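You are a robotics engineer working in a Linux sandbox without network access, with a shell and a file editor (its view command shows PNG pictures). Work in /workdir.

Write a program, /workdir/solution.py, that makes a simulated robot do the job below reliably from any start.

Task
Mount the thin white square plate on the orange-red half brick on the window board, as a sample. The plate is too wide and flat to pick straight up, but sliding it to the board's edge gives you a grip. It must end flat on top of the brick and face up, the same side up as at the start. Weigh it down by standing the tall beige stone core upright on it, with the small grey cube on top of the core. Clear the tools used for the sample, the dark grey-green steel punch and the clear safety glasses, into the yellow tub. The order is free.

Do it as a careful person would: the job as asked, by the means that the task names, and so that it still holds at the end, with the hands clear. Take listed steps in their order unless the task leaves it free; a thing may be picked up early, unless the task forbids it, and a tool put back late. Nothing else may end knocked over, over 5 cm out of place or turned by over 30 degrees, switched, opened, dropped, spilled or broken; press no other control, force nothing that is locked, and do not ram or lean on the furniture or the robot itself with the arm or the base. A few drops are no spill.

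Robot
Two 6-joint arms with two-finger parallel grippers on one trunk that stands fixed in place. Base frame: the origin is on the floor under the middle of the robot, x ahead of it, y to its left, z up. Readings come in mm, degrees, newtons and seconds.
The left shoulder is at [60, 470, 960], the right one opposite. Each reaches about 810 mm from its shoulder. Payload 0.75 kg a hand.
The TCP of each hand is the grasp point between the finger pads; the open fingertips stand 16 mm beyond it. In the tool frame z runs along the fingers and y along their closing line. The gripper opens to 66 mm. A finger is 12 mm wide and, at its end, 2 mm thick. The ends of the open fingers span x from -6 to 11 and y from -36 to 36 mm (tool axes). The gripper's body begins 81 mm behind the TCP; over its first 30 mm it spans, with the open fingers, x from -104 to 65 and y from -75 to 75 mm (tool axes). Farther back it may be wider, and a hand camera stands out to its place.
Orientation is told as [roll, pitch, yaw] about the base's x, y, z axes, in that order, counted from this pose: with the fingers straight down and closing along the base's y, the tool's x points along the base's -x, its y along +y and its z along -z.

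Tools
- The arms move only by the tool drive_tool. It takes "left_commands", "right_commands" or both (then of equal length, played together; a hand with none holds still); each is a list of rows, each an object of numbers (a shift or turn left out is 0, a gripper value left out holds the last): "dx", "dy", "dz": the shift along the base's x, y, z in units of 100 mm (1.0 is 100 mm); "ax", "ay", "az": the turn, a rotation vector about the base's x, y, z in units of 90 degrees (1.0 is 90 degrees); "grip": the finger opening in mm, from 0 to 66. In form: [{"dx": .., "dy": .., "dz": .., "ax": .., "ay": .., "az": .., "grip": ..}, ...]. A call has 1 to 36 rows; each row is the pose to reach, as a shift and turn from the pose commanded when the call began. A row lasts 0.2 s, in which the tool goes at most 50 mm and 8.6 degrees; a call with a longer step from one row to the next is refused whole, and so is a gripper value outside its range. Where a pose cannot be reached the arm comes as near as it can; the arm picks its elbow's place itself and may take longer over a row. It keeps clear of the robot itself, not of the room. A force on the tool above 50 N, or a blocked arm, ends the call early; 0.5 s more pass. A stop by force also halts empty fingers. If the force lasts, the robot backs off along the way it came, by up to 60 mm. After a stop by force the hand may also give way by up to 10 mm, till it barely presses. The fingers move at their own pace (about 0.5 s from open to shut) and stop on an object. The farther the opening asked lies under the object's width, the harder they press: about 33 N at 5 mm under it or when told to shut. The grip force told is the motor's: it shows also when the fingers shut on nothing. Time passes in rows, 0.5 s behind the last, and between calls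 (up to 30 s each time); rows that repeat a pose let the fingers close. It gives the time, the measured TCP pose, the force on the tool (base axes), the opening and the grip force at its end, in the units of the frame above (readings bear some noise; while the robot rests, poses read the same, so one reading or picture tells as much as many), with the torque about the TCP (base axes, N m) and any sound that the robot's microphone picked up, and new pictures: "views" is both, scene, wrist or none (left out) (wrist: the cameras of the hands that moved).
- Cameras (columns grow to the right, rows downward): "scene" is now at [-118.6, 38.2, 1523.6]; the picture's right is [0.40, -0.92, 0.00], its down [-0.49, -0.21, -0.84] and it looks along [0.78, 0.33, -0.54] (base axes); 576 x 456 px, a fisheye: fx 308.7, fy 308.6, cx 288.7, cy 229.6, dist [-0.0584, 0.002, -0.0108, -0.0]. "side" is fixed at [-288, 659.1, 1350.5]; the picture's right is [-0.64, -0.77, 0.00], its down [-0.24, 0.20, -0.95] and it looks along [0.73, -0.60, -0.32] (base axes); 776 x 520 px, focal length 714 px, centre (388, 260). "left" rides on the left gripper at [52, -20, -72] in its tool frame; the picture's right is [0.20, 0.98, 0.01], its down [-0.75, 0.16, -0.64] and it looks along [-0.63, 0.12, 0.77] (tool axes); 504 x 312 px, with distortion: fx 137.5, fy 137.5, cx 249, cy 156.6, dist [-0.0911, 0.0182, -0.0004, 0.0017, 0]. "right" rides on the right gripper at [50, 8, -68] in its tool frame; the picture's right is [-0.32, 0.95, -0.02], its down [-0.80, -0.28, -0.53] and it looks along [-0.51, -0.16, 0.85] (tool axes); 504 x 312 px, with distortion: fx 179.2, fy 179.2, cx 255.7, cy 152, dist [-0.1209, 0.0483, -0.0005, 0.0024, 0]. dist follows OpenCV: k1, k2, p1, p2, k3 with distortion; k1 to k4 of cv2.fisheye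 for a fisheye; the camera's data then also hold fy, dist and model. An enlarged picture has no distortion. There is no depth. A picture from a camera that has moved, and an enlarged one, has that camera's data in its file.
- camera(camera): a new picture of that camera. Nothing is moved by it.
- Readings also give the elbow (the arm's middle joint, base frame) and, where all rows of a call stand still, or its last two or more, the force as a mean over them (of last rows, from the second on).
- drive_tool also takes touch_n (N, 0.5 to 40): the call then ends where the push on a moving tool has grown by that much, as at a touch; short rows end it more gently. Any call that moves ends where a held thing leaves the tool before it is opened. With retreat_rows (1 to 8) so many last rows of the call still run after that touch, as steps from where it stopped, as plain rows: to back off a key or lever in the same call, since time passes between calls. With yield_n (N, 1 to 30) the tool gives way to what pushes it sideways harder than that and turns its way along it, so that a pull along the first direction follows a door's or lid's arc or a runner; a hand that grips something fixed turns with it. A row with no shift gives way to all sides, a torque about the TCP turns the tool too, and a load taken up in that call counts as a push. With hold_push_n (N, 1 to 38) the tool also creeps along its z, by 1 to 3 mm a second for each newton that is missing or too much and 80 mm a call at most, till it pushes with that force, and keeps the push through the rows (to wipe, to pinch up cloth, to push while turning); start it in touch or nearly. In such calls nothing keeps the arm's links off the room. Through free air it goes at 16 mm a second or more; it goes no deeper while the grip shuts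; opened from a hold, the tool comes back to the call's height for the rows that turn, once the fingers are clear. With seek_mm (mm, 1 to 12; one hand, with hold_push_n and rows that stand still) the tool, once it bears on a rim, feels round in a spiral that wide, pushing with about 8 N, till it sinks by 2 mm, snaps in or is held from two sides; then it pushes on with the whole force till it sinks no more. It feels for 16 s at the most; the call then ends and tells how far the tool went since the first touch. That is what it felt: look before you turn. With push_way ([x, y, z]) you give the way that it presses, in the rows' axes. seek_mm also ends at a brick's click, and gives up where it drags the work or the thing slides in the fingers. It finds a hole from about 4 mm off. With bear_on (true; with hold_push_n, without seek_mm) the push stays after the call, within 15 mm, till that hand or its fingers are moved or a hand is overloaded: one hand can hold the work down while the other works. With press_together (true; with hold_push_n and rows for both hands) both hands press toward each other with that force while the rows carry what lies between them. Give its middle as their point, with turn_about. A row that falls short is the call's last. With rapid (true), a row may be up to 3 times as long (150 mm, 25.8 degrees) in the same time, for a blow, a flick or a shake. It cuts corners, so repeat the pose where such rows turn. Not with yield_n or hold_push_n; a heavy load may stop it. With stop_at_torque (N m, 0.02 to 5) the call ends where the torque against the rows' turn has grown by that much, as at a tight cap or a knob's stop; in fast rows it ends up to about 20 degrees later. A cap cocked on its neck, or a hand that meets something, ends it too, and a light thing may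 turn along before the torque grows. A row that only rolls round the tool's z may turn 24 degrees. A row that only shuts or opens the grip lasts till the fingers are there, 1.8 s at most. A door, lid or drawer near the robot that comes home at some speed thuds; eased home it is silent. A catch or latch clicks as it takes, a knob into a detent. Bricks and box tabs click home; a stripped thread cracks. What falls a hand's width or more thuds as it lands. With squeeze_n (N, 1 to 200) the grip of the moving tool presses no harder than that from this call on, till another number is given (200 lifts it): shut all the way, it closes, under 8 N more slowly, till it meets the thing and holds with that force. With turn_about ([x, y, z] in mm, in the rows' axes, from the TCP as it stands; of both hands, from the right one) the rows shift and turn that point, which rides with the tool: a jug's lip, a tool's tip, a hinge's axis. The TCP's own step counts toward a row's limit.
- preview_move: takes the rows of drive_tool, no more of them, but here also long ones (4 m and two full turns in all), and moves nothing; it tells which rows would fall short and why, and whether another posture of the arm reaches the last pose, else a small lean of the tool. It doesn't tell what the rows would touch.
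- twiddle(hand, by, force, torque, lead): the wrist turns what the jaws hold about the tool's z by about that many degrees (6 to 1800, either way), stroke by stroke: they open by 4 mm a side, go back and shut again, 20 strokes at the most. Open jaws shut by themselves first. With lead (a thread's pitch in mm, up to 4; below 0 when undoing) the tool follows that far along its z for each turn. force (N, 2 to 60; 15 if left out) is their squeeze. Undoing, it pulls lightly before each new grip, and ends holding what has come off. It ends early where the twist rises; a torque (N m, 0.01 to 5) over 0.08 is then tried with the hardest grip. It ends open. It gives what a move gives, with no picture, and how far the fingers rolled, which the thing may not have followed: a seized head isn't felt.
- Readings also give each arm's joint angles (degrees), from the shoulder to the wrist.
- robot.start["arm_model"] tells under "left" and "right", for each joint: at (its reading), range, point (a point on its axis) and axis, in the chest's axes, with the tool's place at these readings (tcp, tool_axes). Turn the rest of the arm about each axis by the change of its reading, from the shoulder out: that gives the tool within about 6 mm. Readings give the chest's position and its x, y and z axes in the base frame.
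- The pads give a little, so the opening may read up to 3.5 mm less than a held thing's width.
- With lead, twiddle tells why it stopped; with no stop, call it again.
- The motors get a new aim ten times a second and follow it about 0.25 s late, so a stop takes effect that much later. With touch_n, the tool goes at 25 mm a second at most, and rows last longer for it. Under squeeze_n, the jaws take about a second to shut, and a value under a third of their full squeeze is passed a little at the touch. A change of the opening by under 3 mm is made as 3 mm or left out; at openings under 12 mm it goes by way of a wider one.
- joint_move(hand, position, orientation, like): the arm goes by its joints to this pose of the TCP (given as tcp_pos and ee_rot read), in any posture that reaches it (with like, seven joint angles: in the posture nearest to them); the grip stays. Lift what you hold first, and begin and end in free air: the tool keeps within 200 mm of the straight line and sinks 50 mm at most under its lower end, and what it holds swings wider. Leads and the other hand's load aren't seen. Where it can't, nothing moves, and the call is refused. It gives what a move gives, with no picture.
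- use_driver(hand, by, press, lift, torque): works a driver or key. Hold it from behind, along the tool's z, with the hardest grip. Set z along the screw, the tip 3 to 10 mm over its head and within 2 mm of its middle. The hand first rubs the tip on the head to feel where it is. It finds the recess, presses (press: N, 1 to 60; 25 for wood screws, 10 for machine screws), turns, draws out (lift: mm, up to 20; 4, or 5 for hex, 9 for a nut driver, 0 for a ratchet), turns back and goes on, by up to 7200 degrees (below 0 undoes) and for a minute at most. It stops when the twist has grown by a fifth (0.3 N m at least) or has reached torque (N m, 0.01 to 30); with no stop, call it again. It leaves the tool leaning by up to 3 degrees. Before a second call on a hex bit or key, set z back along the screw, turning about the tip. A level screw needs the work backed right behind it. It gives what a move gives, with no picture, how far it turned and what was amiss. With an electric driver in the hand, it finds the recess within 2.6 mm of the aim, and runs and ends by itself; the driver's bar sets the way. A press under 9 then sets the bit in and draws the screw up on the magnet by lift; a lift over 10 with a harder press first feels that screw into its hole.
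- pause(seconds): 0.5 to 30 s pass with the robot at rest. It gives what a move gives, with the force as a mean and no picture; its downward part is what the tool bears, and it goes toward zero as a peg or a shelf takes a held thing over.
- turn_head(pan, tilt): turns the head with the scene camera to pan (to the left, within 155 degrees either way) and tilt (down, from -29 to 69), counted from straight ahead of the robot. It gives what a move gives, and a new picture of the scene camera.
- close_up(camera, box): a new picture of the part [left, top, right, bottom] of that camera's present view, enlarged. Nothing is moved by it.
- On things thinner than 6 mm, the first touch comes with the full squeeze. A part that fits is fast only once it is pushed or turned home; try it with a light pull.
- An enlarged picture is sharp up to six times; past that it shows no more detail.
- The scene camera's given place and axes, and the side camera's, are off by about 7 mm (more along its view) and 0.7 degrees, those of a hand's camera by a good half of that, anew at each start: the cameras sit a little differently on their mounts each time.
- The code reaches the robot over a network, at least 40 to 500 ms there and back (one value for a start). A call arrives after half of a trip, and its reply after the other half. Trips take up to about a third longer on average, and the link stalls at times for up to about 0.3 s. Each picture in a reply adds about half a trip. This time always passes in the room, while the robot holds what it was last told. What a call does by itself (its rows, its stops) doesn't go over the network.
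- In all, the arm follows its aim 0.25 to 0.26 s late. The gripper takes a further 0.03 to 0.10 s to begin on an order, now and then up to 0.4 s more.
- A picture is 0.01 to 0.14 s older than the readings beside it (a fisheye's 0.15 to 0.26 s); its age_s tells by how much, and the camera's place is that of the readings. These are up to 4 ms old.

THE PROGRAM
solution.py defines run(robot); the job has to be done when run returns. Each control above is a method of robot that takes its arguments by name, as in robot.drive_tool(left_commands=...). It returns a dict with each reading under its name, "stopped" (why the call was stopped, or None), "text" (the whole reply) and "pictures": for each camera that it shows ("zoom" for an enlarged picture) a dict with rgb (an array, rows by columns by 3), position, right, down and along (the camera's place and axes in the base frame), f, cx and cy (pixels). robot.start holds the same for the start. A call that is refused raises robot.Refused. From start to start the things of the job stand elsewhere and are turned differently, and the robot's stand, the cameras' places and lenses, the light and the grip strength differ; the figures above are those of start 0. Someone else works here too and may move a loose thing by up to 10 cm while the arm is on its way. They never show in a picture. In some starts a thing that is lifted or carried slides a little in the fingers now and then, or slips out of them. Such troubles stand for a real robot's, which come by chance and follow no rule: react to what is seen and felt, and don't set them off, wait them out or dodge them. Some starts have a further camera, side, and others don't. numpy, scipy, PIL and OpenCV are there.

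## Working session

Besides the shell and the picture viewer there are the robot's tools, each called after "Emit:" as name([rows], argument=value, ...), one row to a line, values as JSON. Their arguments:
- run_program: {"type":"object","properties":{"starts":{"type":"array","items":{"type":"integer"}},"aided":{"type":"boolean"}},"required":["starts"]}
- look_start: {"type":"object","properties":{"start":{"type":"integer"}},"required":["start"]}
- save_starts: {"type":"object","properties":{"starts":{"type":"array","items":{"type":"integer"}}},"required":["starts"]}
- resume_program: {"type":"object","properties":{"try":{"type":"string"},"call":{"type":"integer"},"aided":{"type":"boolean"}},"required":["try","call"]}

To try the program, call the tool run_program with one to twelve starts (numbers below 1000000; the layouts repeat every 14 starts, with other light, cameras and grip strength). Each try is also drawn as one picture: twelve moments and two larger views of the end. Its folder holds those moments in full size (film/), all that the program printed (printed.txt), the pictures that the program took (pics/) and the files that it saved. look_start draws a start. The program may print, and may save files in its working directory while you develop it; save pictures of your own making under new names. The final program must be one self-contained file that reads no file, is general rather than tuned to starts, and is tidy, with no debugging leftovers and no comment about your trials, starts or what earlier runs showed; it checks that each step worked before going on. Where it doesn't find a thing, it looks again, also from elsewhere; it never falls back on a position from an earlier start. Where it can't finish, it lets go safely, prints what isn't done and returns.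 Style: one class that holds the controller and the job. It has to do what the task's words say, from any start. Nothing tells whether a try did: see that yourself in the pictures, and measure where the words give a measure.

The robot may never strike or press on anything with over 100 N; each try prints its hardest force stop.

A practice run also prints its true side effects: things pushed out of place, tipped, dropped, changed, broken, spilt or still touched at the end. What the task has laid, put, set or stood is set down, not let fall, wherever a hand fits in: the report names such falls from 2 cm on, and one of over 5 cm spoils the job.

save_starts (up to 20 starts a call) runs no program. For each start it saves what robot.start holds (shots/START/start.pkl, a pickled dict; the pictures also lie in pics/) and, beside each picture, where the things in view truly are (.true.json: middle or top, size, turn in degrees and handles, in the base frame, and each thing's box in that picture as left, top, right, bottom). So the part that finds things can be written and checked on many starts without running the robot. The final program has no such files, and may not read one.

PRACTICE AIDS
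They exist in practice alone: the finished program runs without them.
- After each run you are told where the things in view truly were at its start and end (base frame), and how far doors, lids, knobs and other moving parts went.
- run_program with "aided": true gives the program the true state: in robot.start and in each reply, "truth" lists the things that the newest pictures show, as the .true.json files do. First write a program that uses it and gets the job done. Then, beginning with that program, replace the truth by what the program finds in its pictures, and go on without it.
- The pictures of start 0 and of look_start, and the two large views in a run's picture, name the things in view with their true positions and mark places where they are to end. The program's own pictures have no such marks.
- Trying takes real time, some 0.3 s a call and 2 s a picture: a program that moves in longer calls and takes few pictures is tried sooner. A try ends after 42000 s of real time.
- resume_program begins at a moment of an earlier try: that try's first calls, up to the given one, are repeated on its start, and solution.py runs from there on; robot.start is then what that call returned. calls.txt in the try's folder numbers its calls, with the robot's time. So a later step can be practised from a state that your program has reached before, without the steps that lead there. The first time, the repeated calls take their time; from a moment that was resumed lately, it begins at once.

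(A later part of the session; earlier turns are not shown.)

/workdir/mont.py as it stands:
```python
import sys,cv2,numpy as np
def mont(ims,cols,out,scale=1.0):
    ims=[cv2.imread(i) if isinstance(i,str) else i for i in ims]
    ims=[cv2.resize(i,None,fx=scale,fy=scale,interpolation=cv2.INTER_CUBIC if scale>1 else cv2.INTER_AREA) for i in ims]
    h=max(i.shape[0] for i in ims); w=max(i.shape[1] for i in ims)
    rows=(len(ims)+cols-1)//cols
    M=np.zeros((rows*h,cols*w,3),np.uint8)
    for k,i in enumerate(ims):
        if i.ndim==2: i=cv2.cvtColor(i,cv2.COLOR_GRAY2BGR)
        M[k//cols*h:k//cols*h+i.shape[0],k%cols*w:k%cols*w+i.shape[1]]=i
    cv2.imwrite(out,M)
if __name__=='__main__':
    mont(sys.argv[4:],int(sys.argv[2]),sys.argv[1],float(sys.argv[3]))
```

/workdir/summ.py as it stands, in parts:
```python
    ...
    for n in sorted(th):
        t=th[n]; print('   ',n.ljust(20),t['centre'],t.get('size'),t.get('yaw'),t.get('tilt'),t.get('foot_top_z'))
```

View /workdir/v/a.png

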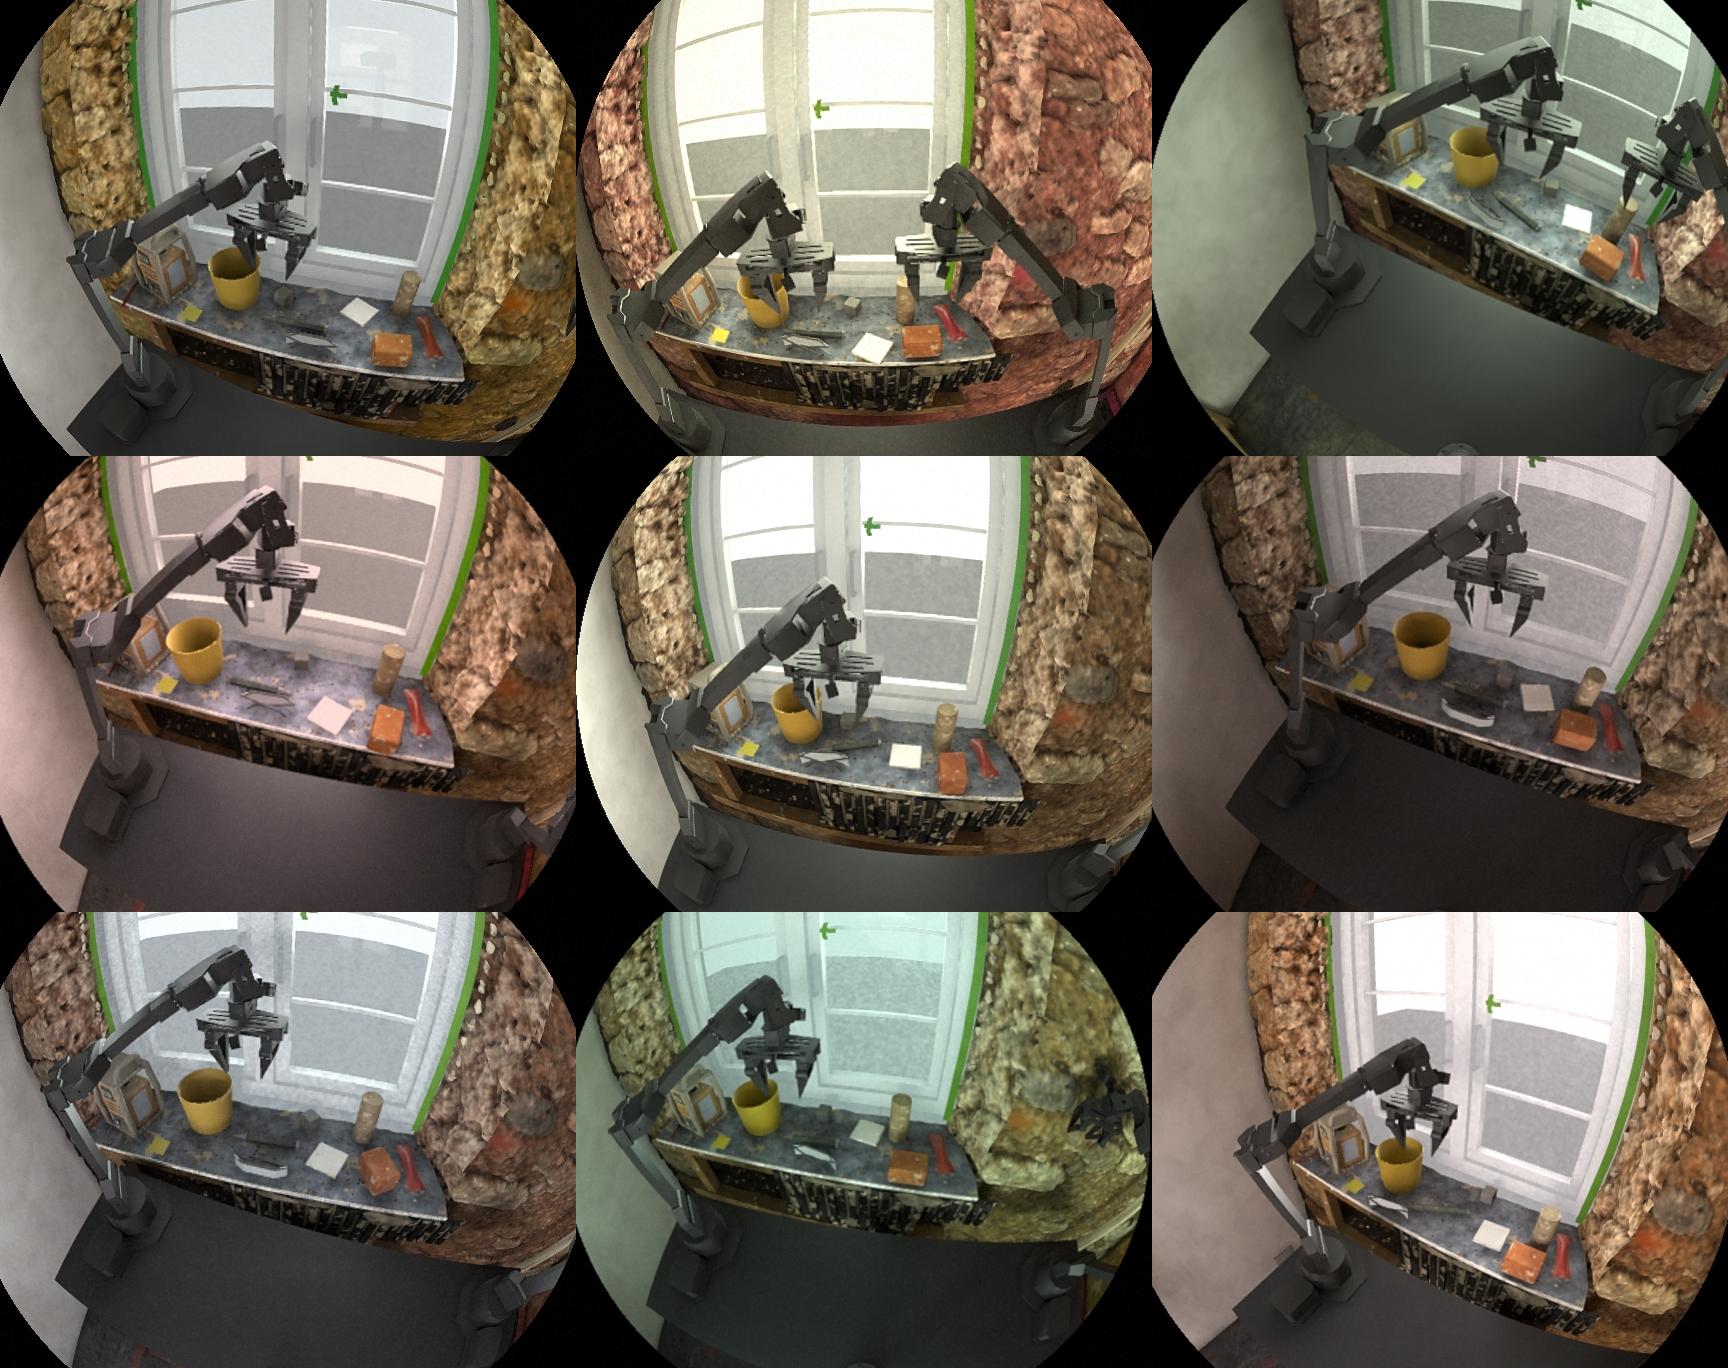

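```bash
cd /workdir; cat > solution.py <<'E'
import numpy as np, pickle
def run(robot):
    r=robot.close_up(camera='side',box=[150,0,450,250])
    r=robot.close_up(camera='side',box=[600,0,776,170])
    r=robot.close_up(camera='scene',box=[210,140,340,290])
    print(r['text']); print({k:(v if k!='rgb' else v.shape) for k,v in r['pictures']['zoom'].items()})
    r=robot.turn_head(pan=10,tilt=52)
    print(r['text'])
    r=robot.close_up(camera='scene',box=[150,130,430,330])
    print({k:(v if k!='rgb' else v.shape) for k,v in r['pictures']['zoom'].items()})
    r=robot.close_up(camera='scene',box=[200,190,310,280])
    print({k:(v if k!='rgb' else v.shape) for k,v in r['pictures']['zoom'].items()})
    r=robot.close_up(camera='scene',box=[270,160,380,260])
    print({k:(v if k!='rgb' else v.shape) for k,v in r['pictures']['zoom'].items()})
    r=robot.close_up(camera='side',box=[280,230,520,460])
E
```

```text
(no output)
```

Emit:
run_program(starts=[0], aided=true)

```text
start 0: the program ran to its end; ended at 2 s after 8 calls; force stops 0; side effects: none; picture: runs/002_start0/film.png
truly, at the start (base frame, mm): safety glasses middle [344.0, 154.0, 880.0], turned 96.0 degrees; rinsing tub middle [445.0, 423.0, 926.0], turned 28.0 degrees; masonry punch middle [404.0, 220.0, 871.0], turned -83.0 degrees; blank face plate middle [518.0, 65.0, 865.0], turned -113.0 degrees; half brick middle [387.0, -49.0, 892.0], turned 11.0 degrees; stone core middle [559.0, -54.0, 933.0], turned 47.0 degrees; cement mortar cube middle [481.0, 289.0, 881.0], turned 73.0 degrees; yellow card middle [314.0, 513.0, 862.0], its own corners [[286.0, 537.0, 861.0], [293.0, 483.0, 861.0], [342.0, 489.0, 861.0], [336.0, 543.0, 861.0]], 100% lying open
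truly, at the end (base frame, mm): safety glasses middle [344.0, 154.0, 880.0], turned 96.0 degrees; rinsing tub middle [445.0, 423.0, 926.0], turned 28.0 degrees; masonry punch middle [404.0, 220.0, 871.0], turned -83.0 degrees; blank face plate middle [518.0, 65.0, 865.0], turned -113.0 degrees; half brick middle [387.0, -49.0, 892.0], turned 11.0 degrees; stone core middle [559.0, -54.0, 933.0], turned 47.0 degrees; cement mortar cube middle [481.0, 289.0, 881.0], turned 73.0 degrees; yellow card middle [314.0, 513.0, 862.0], its own corners [[286.0, 537.0, 861.0], [293.0, 483.0, 861.0], [342.0, 489.0, 861.0], [336.0, 543.0, 861.0]], 100% lying open
3.64 times; it has an f, cx and cy of its own
{'position': array([-118.6,   38.2, 1523.6]), 'right': array([ 0.3964, -0.9181,  0.    ]), 'down': array([-0.4914, -0.2122, -0.8447]), 'along': array([ 0.7755,  0.3348, -0.5352]), 'f': 1122.8, 'cx': 342.6, 'cy': 346.5, 'age_s': 0.208, 'rgb': (576, 576, 3)}
t: 1.8
left_tcp_pos: [274.7, 224.5, 1178.1]
left_ee_rot: [0.5, 0.4, -0.1]
left_contact_force: [5.3, -4.2, 7.6]
left_moment: [0.21, 0.29, -0.01]
left_gripper_width: 66.0
left_grip_force: 0.0
left_joint angles: [48.9, -1.5, 0.0, 68.7, 0.0, 113.5, 48.7]
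left_elbow: [93.8, 431.1, 1261.0]
right_tcp_pos: [300.0, -470.6, 1157.5]
right_ee_rot: [-0.3, 0.5, 0.2]
right_contact_force: [-0.1, -1.5, -0.1]
right_moment: [0.09, -0.04, 0.03]
right_gripper_width: 66.0
right_grip_force: 0.0
right_joint angles: [0.1, -19.3, 0.0, 91.0, -0.3, 108.9, -0.2]
right_elbow: [17.2, -470.1, 1263.1]
chest position: [-0.0, -0.1, 960.0]
chest axes: [[1.0, 0.0, 0.0], [0.0, 1.0, 0.0], [0.0, 0.0, 1.0]]
head pan, tilt: [10.1, 52.1]
{'position': array([-128.2,   14. , 1492.9]), 'right': array([ 0.1747, -0.9846,  0.    ]), 'down': array([-0.7766, -0.1378, -0.6147]), 'along': array([ 0.6053,  0.1074, -0.7887]), 'f': 554.2, 'cx': 284.6, 'cy': 286.9, 'age_s': 0.196, 'rgb': (576, 576, 3)}
{'position': array([-128.2,   14. , 1492.9]), 'right': array([ 0.1747, -0.9846,  0.    ]), 'down': array([-0.7766, -0.1378, -0.6147]), 'along': array([ 0.6053,  0.1074, -0.7888]), 'f': 1555.9, 'cx': 467.3, 'cy': 259.1, 'age_s': 0.193, 'rgb': (576, 576, 3)}
{'position': array([-128.2,   14. , 1492.9]), 'right': array([ 0.1747, -0.9846,  0.    ]), 'down': array([-0.7766, -0.1378, -0.6147]), 'along': array([ 0.6053,  0.1074, -0.7888]), 'f': 1536.7, 'cx': 95.0, 'cy': 392.6, 'age_s': 0.199, 'rgb': (576, 576, 3)}
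```

```bash
cd /workdir; ls -R runs/002_start0; cat runs/002_start0/calls.txt; python3 mont.py v/a.png 3 1 $(ls runs/002_start0/pics/*zoom*.png | head -7)
```

```text
runs/002_start0:
calls.txt
film
film.png
pics
printed.txt
solution.py

runs/002_start0/film:
00_0s.png
01_0s.png
02_0s.png
03_2s.png
04_2s.png
05_2s.png
06_2s.png
07_2s.png
08_2s.png
09_2s.png
10_2s.png
11_2s.png

runs/002_start0/pics:
000_left.json
000_left.png
000_right.json
000_right.png
000_scene.json
000_scene.png
000_side.json
000_side.png
001_zoom.json
001_zoom.png
002_zoom.json
002_zoom.png
003_zoom.json
003_zoom.png
004_scene.json
004_scene.png
005_zoom.json
005_zoom.png
006_zoom.json
006_zoom.png
007_zoom.json
007_zoom.png
008_zoom.json
008_zoom.png
1 0.1 s close_up
2 0.2 s close_up
3 0.4 s close_up
4 1.8 s turn_head
5 1.9 s close_up
6 2.0 s close_up
7 2.2 s close_up
8 2.3 s close_up
```

View /workdir/v/a.png

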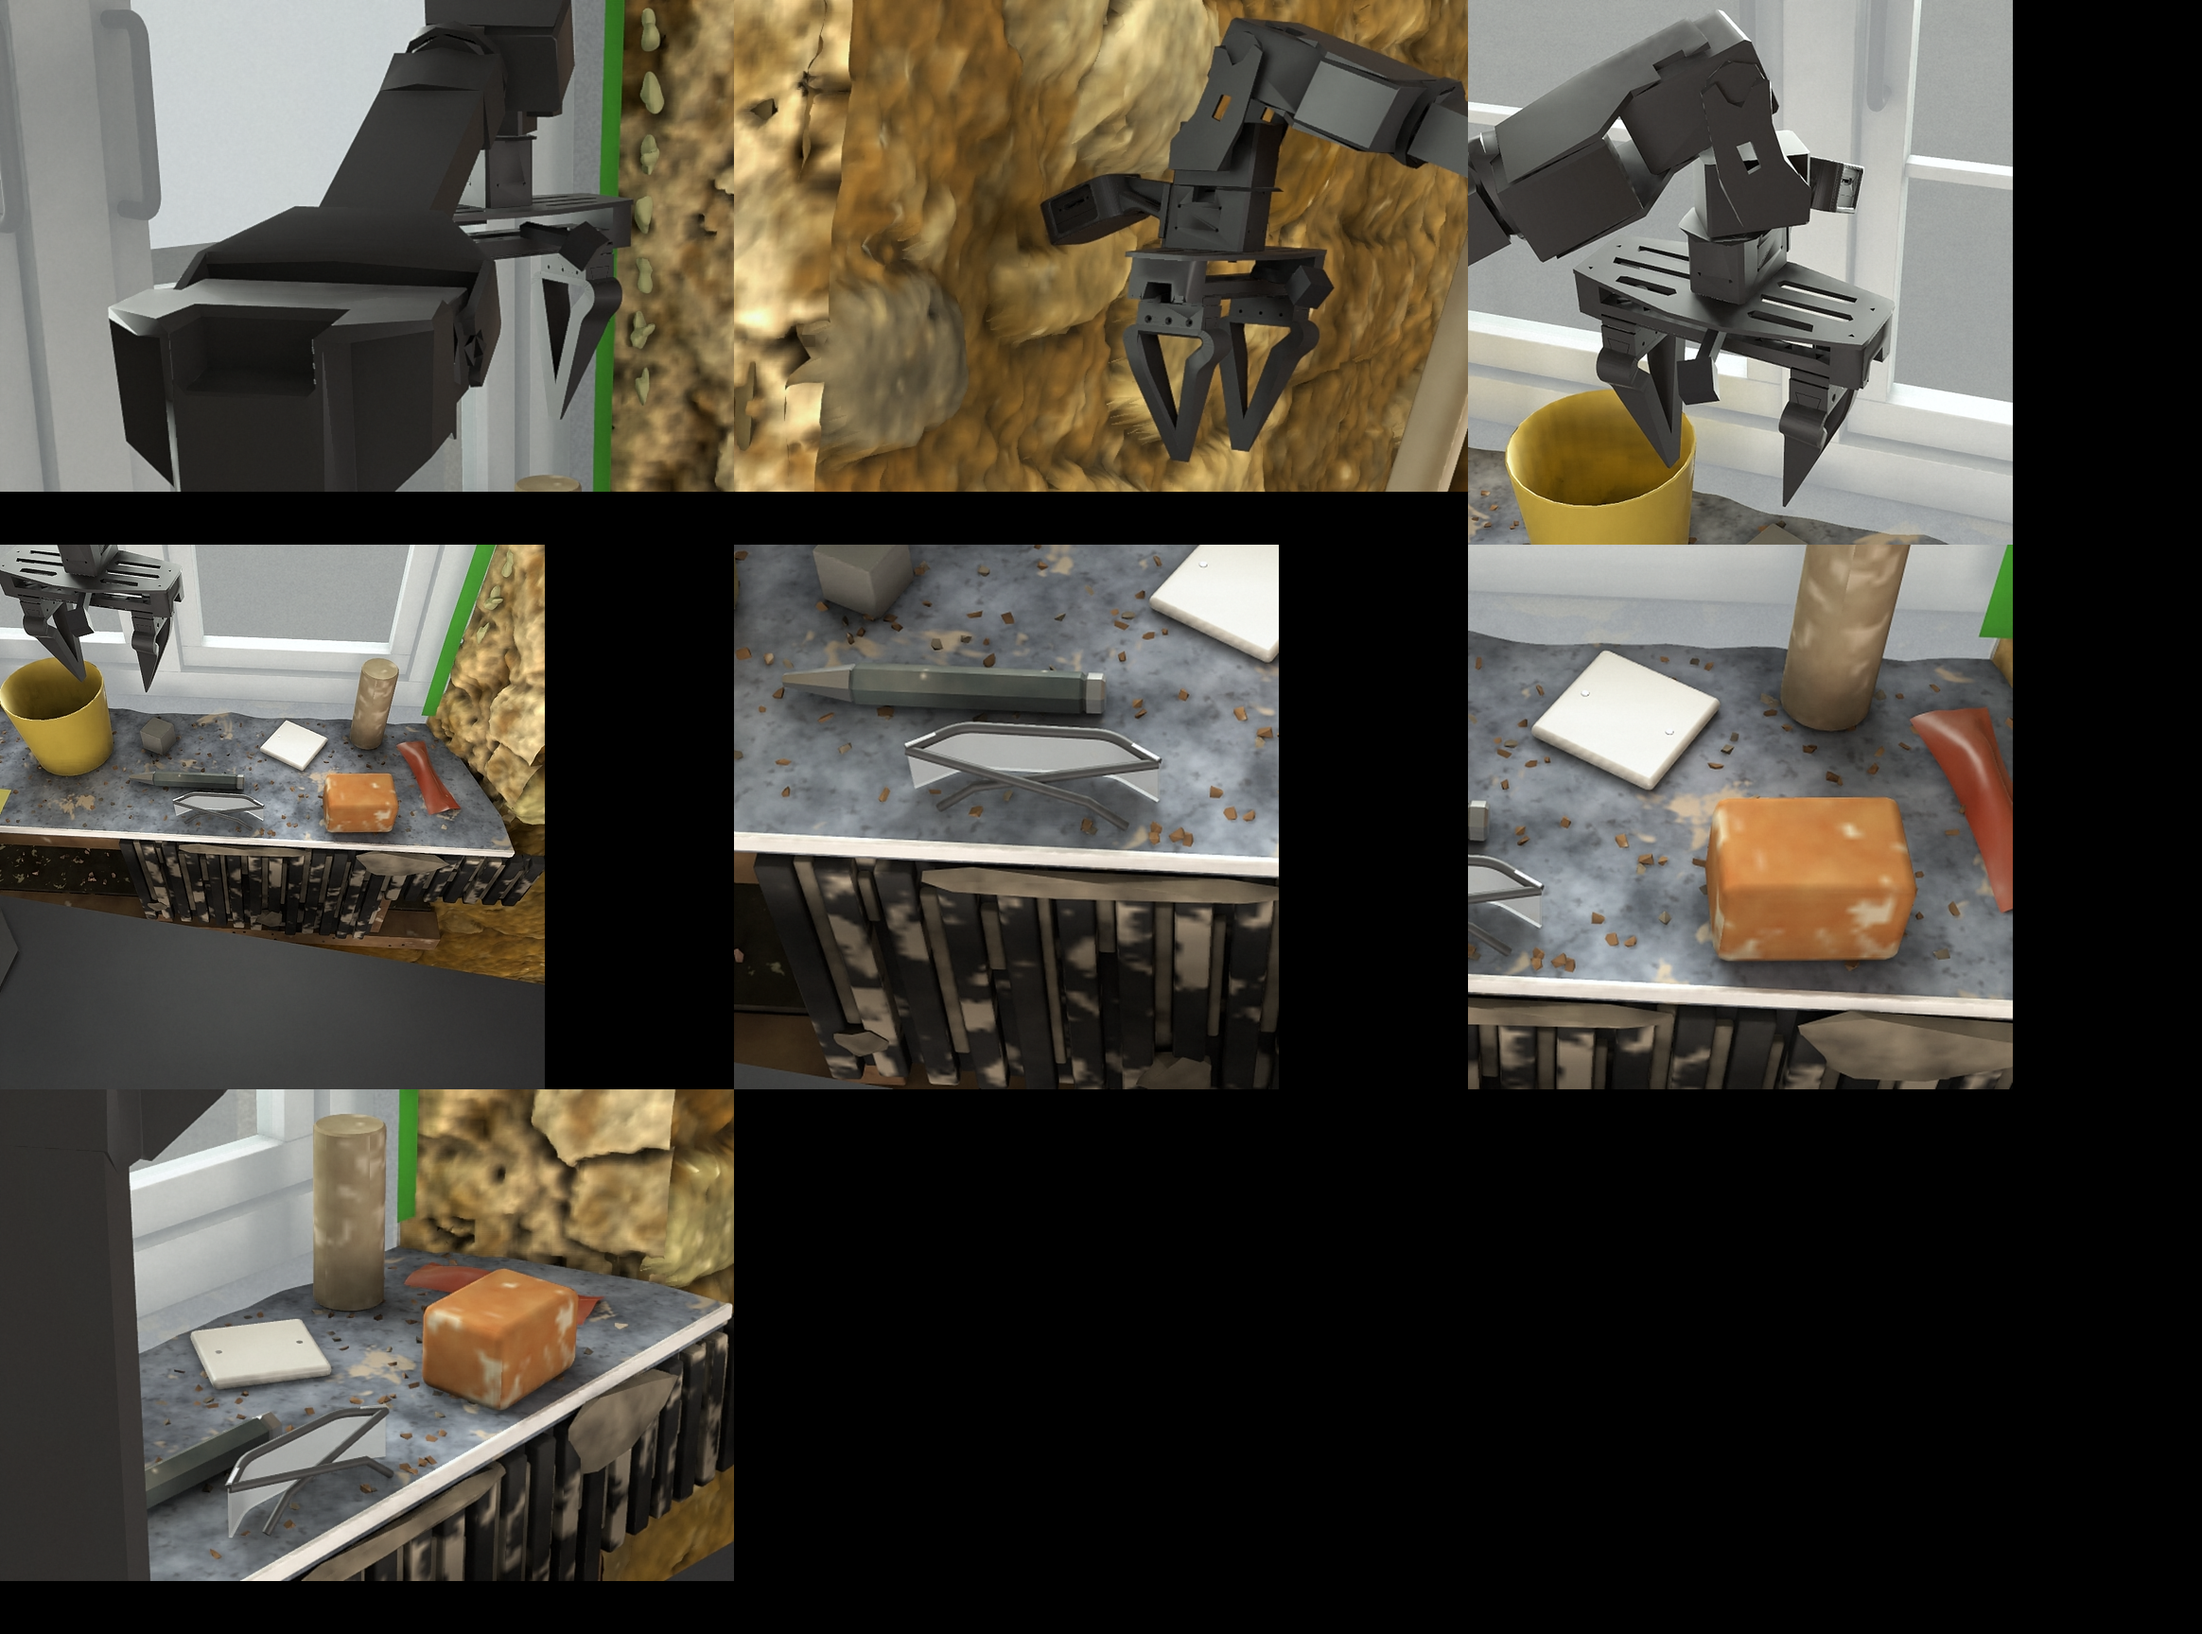

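```bash
cd /workdir; cat > lib.py <<'E'
import numpy as np, cv2, json, pickle, glob
from scipy.spatial.transform import Rotation as Rot
from scipy.optimize import least_squares
from mont import mont
np.set_printoptions(precision=1,suppress=True,linewidth=170)
def camR(p): 
    R=np.array([p['right'],p['down'],p['along']],float)
    u,s,v=np.linalg.svd(R); return u@v
def proj(p,X,d=None):
    R=camR(p); c=np.array(p['position'],float)
    Xc=(np.atleast_2d(X)-c)@R.T
    if d is not None: Xc=(Xc-d[:3])@Rot.from_rotvec(np.radians(d[3:6])).as_matrix()
    x=Xc[:,0]/Xc[:,2]; y=Xc[:,1]/Xc[:,2]
    m=p.get('model')
    if m=='fisheye':
        r=np.hypot(Xc[:,0],Xc[:,1])+1e-12; t=np.arctan2(r,Xc[:,2]); k=p['dist']
        td=t*(1+k[0]*t**2+k[1]*t**4+k[2]*t**6+k[3]*t**8); x=Xc[:,0]/r*td; y=Xc[:,1]/r*td
    elif m=='radial':
        k1,k2,p1,p2,k3=p['dist']; r2=x*x+y*y; g=1+k1*r2+k2*r2**2+k3*r2**3
        x,y=x*g+2*p1*x*y+p2*(r2+2*x*x),y*g+p1*(r2+2*y*y)+2*p2*x*y
    return np.c_[p['f']*x+p['cx'],p.get('fy',p['f'])*y+p['cy']]
def corners(t):
    s=np.array(t['size'])/2; R=Rot.from_euler('z',t['yaw'],degrees=True).as_matrix()
    return np.array([[a,b,c] for a in(-1,1) for b in(-1,1) for c in(-1,1)])*s@R.T+t['centre']
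def fitbox(p,things,shape):
    H,W=shape[:2]
    def res(d):
        o=[]
        for t in things:
            if 'size' not in t or t.get('tilt'): continue
            uv=proj(p,corners(t),d); b=np.r_[uv.min(0),uv.max(0)]; tb=np.array(t['box'])
            ok=np.array([tb[0]>0,tb[1]>0,tb[2]<W-1,tb[3]<H-1])
            o+=list((b-tb)[ok])
        return np.r_[o,d[:3]/100,d[3:]/20]
    r=least_squares(res,np.zeros(6),loss='soft_l1'); return r.x,np.sqrt(np.mean(r.fun**2)),len(r.fun)-6
def loadpic(path):
    p=json.load(open(path[:-4]+'.json')); p['rgb']=cv2.imread(path)[:,:,::-1].copy(); return p
def ortho(p,z,x0,x1,y0,y1,res=1.0,d=None):
    xs=np.arange(x1,x0,-res); ys=np.arange(y1,y0,-res)
    Y,X=np.meshgrid(ys,xs); uv=proj(p,np.c_[X.ravel(),Y.ravel(),np.full(X.size,z)],d).astype(np.float32)
    return cv2.remap(p['rgb'],uv[:,0].reshape(X.shape),uv[:,1].reshape(X.shape),cv2.INTER_LINEAR)
E
cat > t1.py <<'E'
from lib import *
for s in range(20):
    d=pickle.load(open(f'shots/{s}/start.pkl','rb'))
    o=''
    for c in ['scene','left','right']:
        p=d['pictures'][c]; th=json.load(open(f'shots/{s}/pics/000_{c}.true.json'))['things']
        x,e,n=fitbox(p,th,p['rgb'].shape)
        if n>12: o+=f" {c} f{p['f']:.0f} {camR(p).T@x[:3]} {camR(p).T@x[3:]} e{e:.1f}"
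    print(s,o)
for s in range(20):
    d=pickle.load(open(f'shots/{s}/start.pkl','rb')); o=''
    for c in ['left','right']:
        p=d['pictures'][c]; R=Rot.from_euler('xyz',d[c+'_ee_rot'],degrees=True).as_matrix()@np.diag([-1,1,-1])
        o+=f" {p['rgb'].shape[:2]} f{p['f']:.0f} {R.T@(p['position']-d[c+'_tcp_pos'])} {R.T@p['along']*10}"
    print(s,o,d['pictures']['scene']['rgb'].shape,d['pictures']['side']['position'])
E
python3 t1.py
```

```text
Traceback (most recent call last):
  File "/workdir/t1.py", line 7, in <module>
    x,e,n=fitbox(p,th,p['rgb'].shape)
          ~~~~~~^^^^^^^^^^^^^^^^^^^^^
  File "/workdir/lib.py", line 35, in fitbox
    r=least_squares(res,np.zeros(6),loss='soft_l1'); return r.x,np.sqrt(np.mean(r.fun**2)),len(r.fun)-6
  File "/workdir/lib.py", line 31, in res
    uv=proj(p,corners(t),d); b=np.r_[uv.min(0),uv.max(0)]; tb=np.array(t['box'])
                                                                       ~^^^^^^^
KeyError: 'box'
```

```bash
cd /workdir; sed -i "s/if 'size' not in t or t.get('tilt')/if 'size' not in t or 'box' not in t or t.get('tilt')/" lib.py; python3 t1.py
```

```text
0  scene f309 [-6.  -1.4  6.7] [-0.7 -0.5 -1.1] e1.7 left f138 [-24.1 -15.9   5.6] [ 1.5 -2.7 -1.3] e7.6
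1  scene f305 [-23.1  -4.9  -7.2] [ 0.9 -1.  -0. ] e3.0 left f171 [ -4.1 -35.5  25.5] [0.3 2.2 5.6] e6.1 right f149 [-26.8 -38.6 -18. ] [ 3.5 -3.6  3.9] e14.3
2  scene f311 [ -0.2 -32.6  45.5] [2.4 1.9 1.2] e3.8 left f173 [-15.  -41.1  13.9] [ 3.4 -2.6  4.3] e12.6 right f135 [-39.1   1.2  -6.9] [ 1.  -7.1 -1.7] e5.3
3  scene f308 [ 0.6 16.4 17. ] [-0.9  0.6 -1.1] e2.7 left f145 [ -2.6 -23.7  -2.7] [3.9 0.8 1.9] e11.2
4  scene f308 [-20.6  22.5   2.8] [-1.2 -0.6 -1.3] e2.8 left f171 [ -4.4 -29.7  -3.2] [ 2.7 -0.2  2.3] e5.8
5  scene f308 [ 35.6 -26.7  58.9] [1.7 4.9 1. ] e3.7 left f164 [-29.2 -29.4   3.4] [ 1.1 -3.5  2.4] e10.9
6  scene f315 [ -9.3 -30.8  28.8] [1.1 0.5 1.2] e3.8 left f162 [ -3.1 -10.5   6.9] [-0.3  0.6  0.9] e4.3
7  scene f288 [-14.9   6.1  20.2] [ 0.6  1.1 -0. ] e2.6 left f159 [-20.1 -14.9  -3.3] [ 1.7 -1.6  2.5] e5.5 right f160 [ 11.8  37.3 101.9] [-5.6  7.2 -4.6] e6.8
8  scene f296 [-17.1 -18.5  15. ] [ 1.   0.9 -0.5] e3.0 left f181 [ 14.9 -42.    1.2] [5.4 0.1 6.2] e7.6
9  scene f322 [-5.1 21.5 13.2] [-1.5  0.1 -0.9] e2.2 left f183 [ 18.8 -14.7  33. ] [2.3 4.2 0.4] e3.0
10  scene f286 [15.2 42.7 48.7] [-2.   2.3 -2. ] e1.9 left f157 [ 56.2 -31.7  36.1] [ 6.7 10.   2.4] e9.7
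11  scene f292 [-4.7  9.3 22.8] [-0.5  1.8 -0.8] e2.6 left f161 [-54.1 -34.2  -6.7] [-0.9 -6.6  4.8] e7.0 right f180 [-66.  -46.3 -85.3] [  2.5 -16.8   3.3] e12.9
12  scene f297 [  1.8 -24.6  42.3] [ 1.2  1.2 -0.4] e3.2 left f171 [-10.4  -7.3  -0.4] [ 2.1 -2.5 -4.6] e7.2 right f172 [-30.5   3.8  15.1] [-1.1 -3.4  3.1] e4.7
13  scene f322 [ 1.9 -6.6 28.1] [ 0.5  0.9 -0.6] e3.6 left f158 [ -1.4 -15.7  23.9] [0.5 3.3 0.6] e4.4
14  scene f322 [-18.5  23.2  -3.8] [-0.6 -0.6 -1. ] e1.6 left f170 [-17.8  -0.7   5.4] [ 0.3 -1.6 -3. ] e3.6
15  scene f300 [  8.4 -67.3  33.4] [4.8 2.  1.9] e3.8 left f168 [  1.5 -44.1  21.6] [-0.4  2.   6.3] e4.5 right f182 [14.  18.2 62.4] [-2.5  5.9 -0.5] e7.9
16  scene f296 [-30.7  12.7  14.9] [-1.7  0.   0.6] e2.8 left f163 [-24.3 -49.3   9. ] [ 5.1 -4.8  4.5] e4.0 right f150 [18.   6.2 27. ] [ 0.   1.7 -3.8] e6.4
17  scene f290 [-3.7  6.7 -9.7] [-1.3 -0.4 -0.4] e1.0 left f173 [-8.1  5.4  7.2] [1.4 0.1 0.6] e11.3
18  scene f306 [-4.5 31.4  5.3] [-1.6  0.6 -1.9] e2.4 left f181 [-20.2 -10.2   8.7] [ 0.9 -1.5  1.3] e10.9
19  scene f280 [-3.4 13.4 19.2] [-0.3  1.4  0. ] e2.4 left f185 [  2.5 -19.   32.6] [0.4 2.8 0.6] e4.0
0  (312, 504) f138 [ 52.6 -21.3 -71.5] [-6.3  1.2  7.7] (312, 504) f179 [ 49.6   8.8 -66.9] [-5.1 -1.6  8.5] (456, 576, 3) [-288.   659.1 1350.5]
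1  (312, 504) f171 [ 52.9 -10.8 -70.6] [-5.5  1.2  8.2] (312, 504) f149 [ 48.9  14.2 -66.3] [-5.7 -1.6  8.1] (456, 576, 3) [ -62.9  785.9 1189.7]
2  (312, 504) f173 [ 47.4  -6.6 -66.1] [-5.6  2.   8. ] (312, 504) f135 [ 52.5  15.3 -65.8] [-6.4 -1.1  7.6] (456, 576, 3) [-254.   576.2 1292. ]
3  (312, 504) f145 [ 49.7 -12.7 -72.3] [-5.8  1.5  8. ] (312, 504) f147 [ 51.3  11.5 -71.5] [-5.6 -2.   8. ] (456, 576, 3) [-475.5  520.3 1380.8]
4  (312, 504) f171 [ 48.6 -14.  -66.3] [-6.3  1.7  7.6] (312, 504) f158 [ 53.1  21.3 -71. ] [-5.5 -1.7  8.1] (456, 576, 3) [-396.9  450.3 1412.1]
5  (312, 504) f164 [ 46.4 -14.5 -69. ] [-6.3  1.6  7.6] (312, 504) f161 [ 51.7  20.2 -66.6] [-6.3 -2.1  7.5] (456, 576, 3) [  88.8  787.5 1353. ]
6  (312, 504) f162 [ 44.4 -18.1 -67.9] [-5.9  1.7  7.9] (312, 504) f172 [ 51.6  15.5 -69.4] [-6.3 -2.   7.5] (456, 576, 3) [-571.7  399.1 1306.2]
7  (312, 504) f159 [ 48.3 -11.8 -66.8] [-6.   1.   7.9] (312, 504) f160 [ 49.1  12.8 -69.3] [-5.1 -1.3  8.5] (456, 576, 3) [ -88.6  863.8 1240.8]
8  (312, 504) f181 [ 44.8 -16.7 -68. ] [-6.1  1.9  7.7] (312, 504) f158 [ 51.5  13.8 -65.9] [-5.6 -1.7  8.1] (456, 576, 3) [-655.1  382.2 1273.8]
9  (312, 504) f183 [ 52.4 -11.  -68.3] [-6.1  1.   7.9] (312, 504) f157 [ 48.3  14.2 -71.4] [-5.  -1.9  8.4] (456, 576, 3) [  41.   876.3 1317.2]
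10  (312, 504) f157 [ 45.4 -17.7 -67.2] [-5.8  0.9  8.1] (312, 504) f143 [ 52.8  19.6 -66.2] [-5.2 -0.8  8.5] (456, 576, 3) [ 142.8  831.2 1220.2]
11  (312, 504) f161 [ 53.9 -20.1 -72. ] [-6.1  1.9  7.7] (312, 504) f180 [ 48.8  15.7 -66.9] [-5.5 -1.6  8.2] (456, 576, 3) [  73.3  843.8 1403.6]
12  (312, 504) f171 [ 46.8 -11.6 -68.7] [-6.5  1.1  7.6] (312, 504) f172 [ 52.7  10.1 -65.6] [-5.9 -1.9  7.8] (456, 576, 3) [ 156.9  871.2 1221. ]
13  (312, 504) f158 [ 57.3 -13.2 -71.4] [-5.4  0.8  8.4] (312, 504) f164 [ 46.8   9.3 -67. ] [-5.5 -2.1  8.1] (456, 576, 3) [-609.8  795.9 1402. ]
14  (312, 504) f170 [ 52.8 -20.8 -68.5] [-6.1  1.5  7.8] (312, 504) f225 [ 50.6   9.8 -66.2] [-6.2 -1.3  7.8] (456, 576, 3) [-572.1  790.6 1553.9]
15  (312, 504) f168 [ 53.6 -17.2 -70.4] [-5.1  1.7  8.4] (312, 504) f182 [ 51.2   9.2 -68.5] [-5.8 -1.9  8. ] (456, 576, 3) [ 205.5  831.1 1288.4]
16  (312, 504) f163 [ 52.6 -20.6 -70.5] [-5.5  1.   8.3] (312, 504) f150 [ 50.9  20.7 -67.5] [-5.3 -1.8  8.3] (456, 576, 3) [ 193.1  854.4 1316.3]
17  (312, 504) f173 [ 52.6 -10.7 -68.7] [-5.2  1.2  8.5] (312, 504) f162 [ 47.4  17.9 -70.3] [-5.9 -0.9  8. ] (456, 576, 3) [-366.2  668.8 1285.1]
18  (312, 504) f181 [ 55.2 -16.8 -71.8] [-5.9  1.6  7.9] (312, 504) f160 [ 51.2  12.6 -65.5] [-5.4 -2.   8.2] (456, 576, 3) [-662.8  746.1 1276.6]
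19  (312, 504) f185 [ 51.3 -13.5 -70. ] [-5.5  0.8  8.3] (312, 504) f168 [ 44.9  15.  -67.1] [-5.5 -1.2  8.3] (456, 576, 3) [-589.4  791.6 1469.1]
```

```bash
cd /workdir; cat > t2.py <<'E'
from lib import *
ims=[]
for s in [0,3,5,11]:
    d=pickle.load(open(f'shots/{s}/start.pkl','rb'))
    th=json.load(open(f'shots/{s}/pics/000_scene.true.json'))['things']
    z=[t for t in th if t['name']=='half brick'][0]['foot_top_z'][0]
    im=ortho(d['pictures']['scene'],z,0,800,-600,900,1.6)[:,:,::-1].copy()
    im=np.clip(im*1.3,0,255).astype(np.uint8)
    for x in range(0,800,100):
        cv2.line(im,(0,int((800-x)/1.6)),(2000,int((800-x)/1.6)),(0,255,255),1); cv2.putText(im,str(x),(0,int((800-x)/1.6)-2),0,0.4,(0,255,255))
    for y in range(-600,900,100):
        cv2.line(im,(int((900-y)/1.6),0),(int((900-y)/1.6),8),(0,255,255),1); cv2.putText(im,str(y),(int((900-y)/1.6),20),0,0.4,(0,0,255))
    ims.append(im)
mont(ims,2,'v/a.png')
E
python3 t2.py
```

```text
(no output)
```

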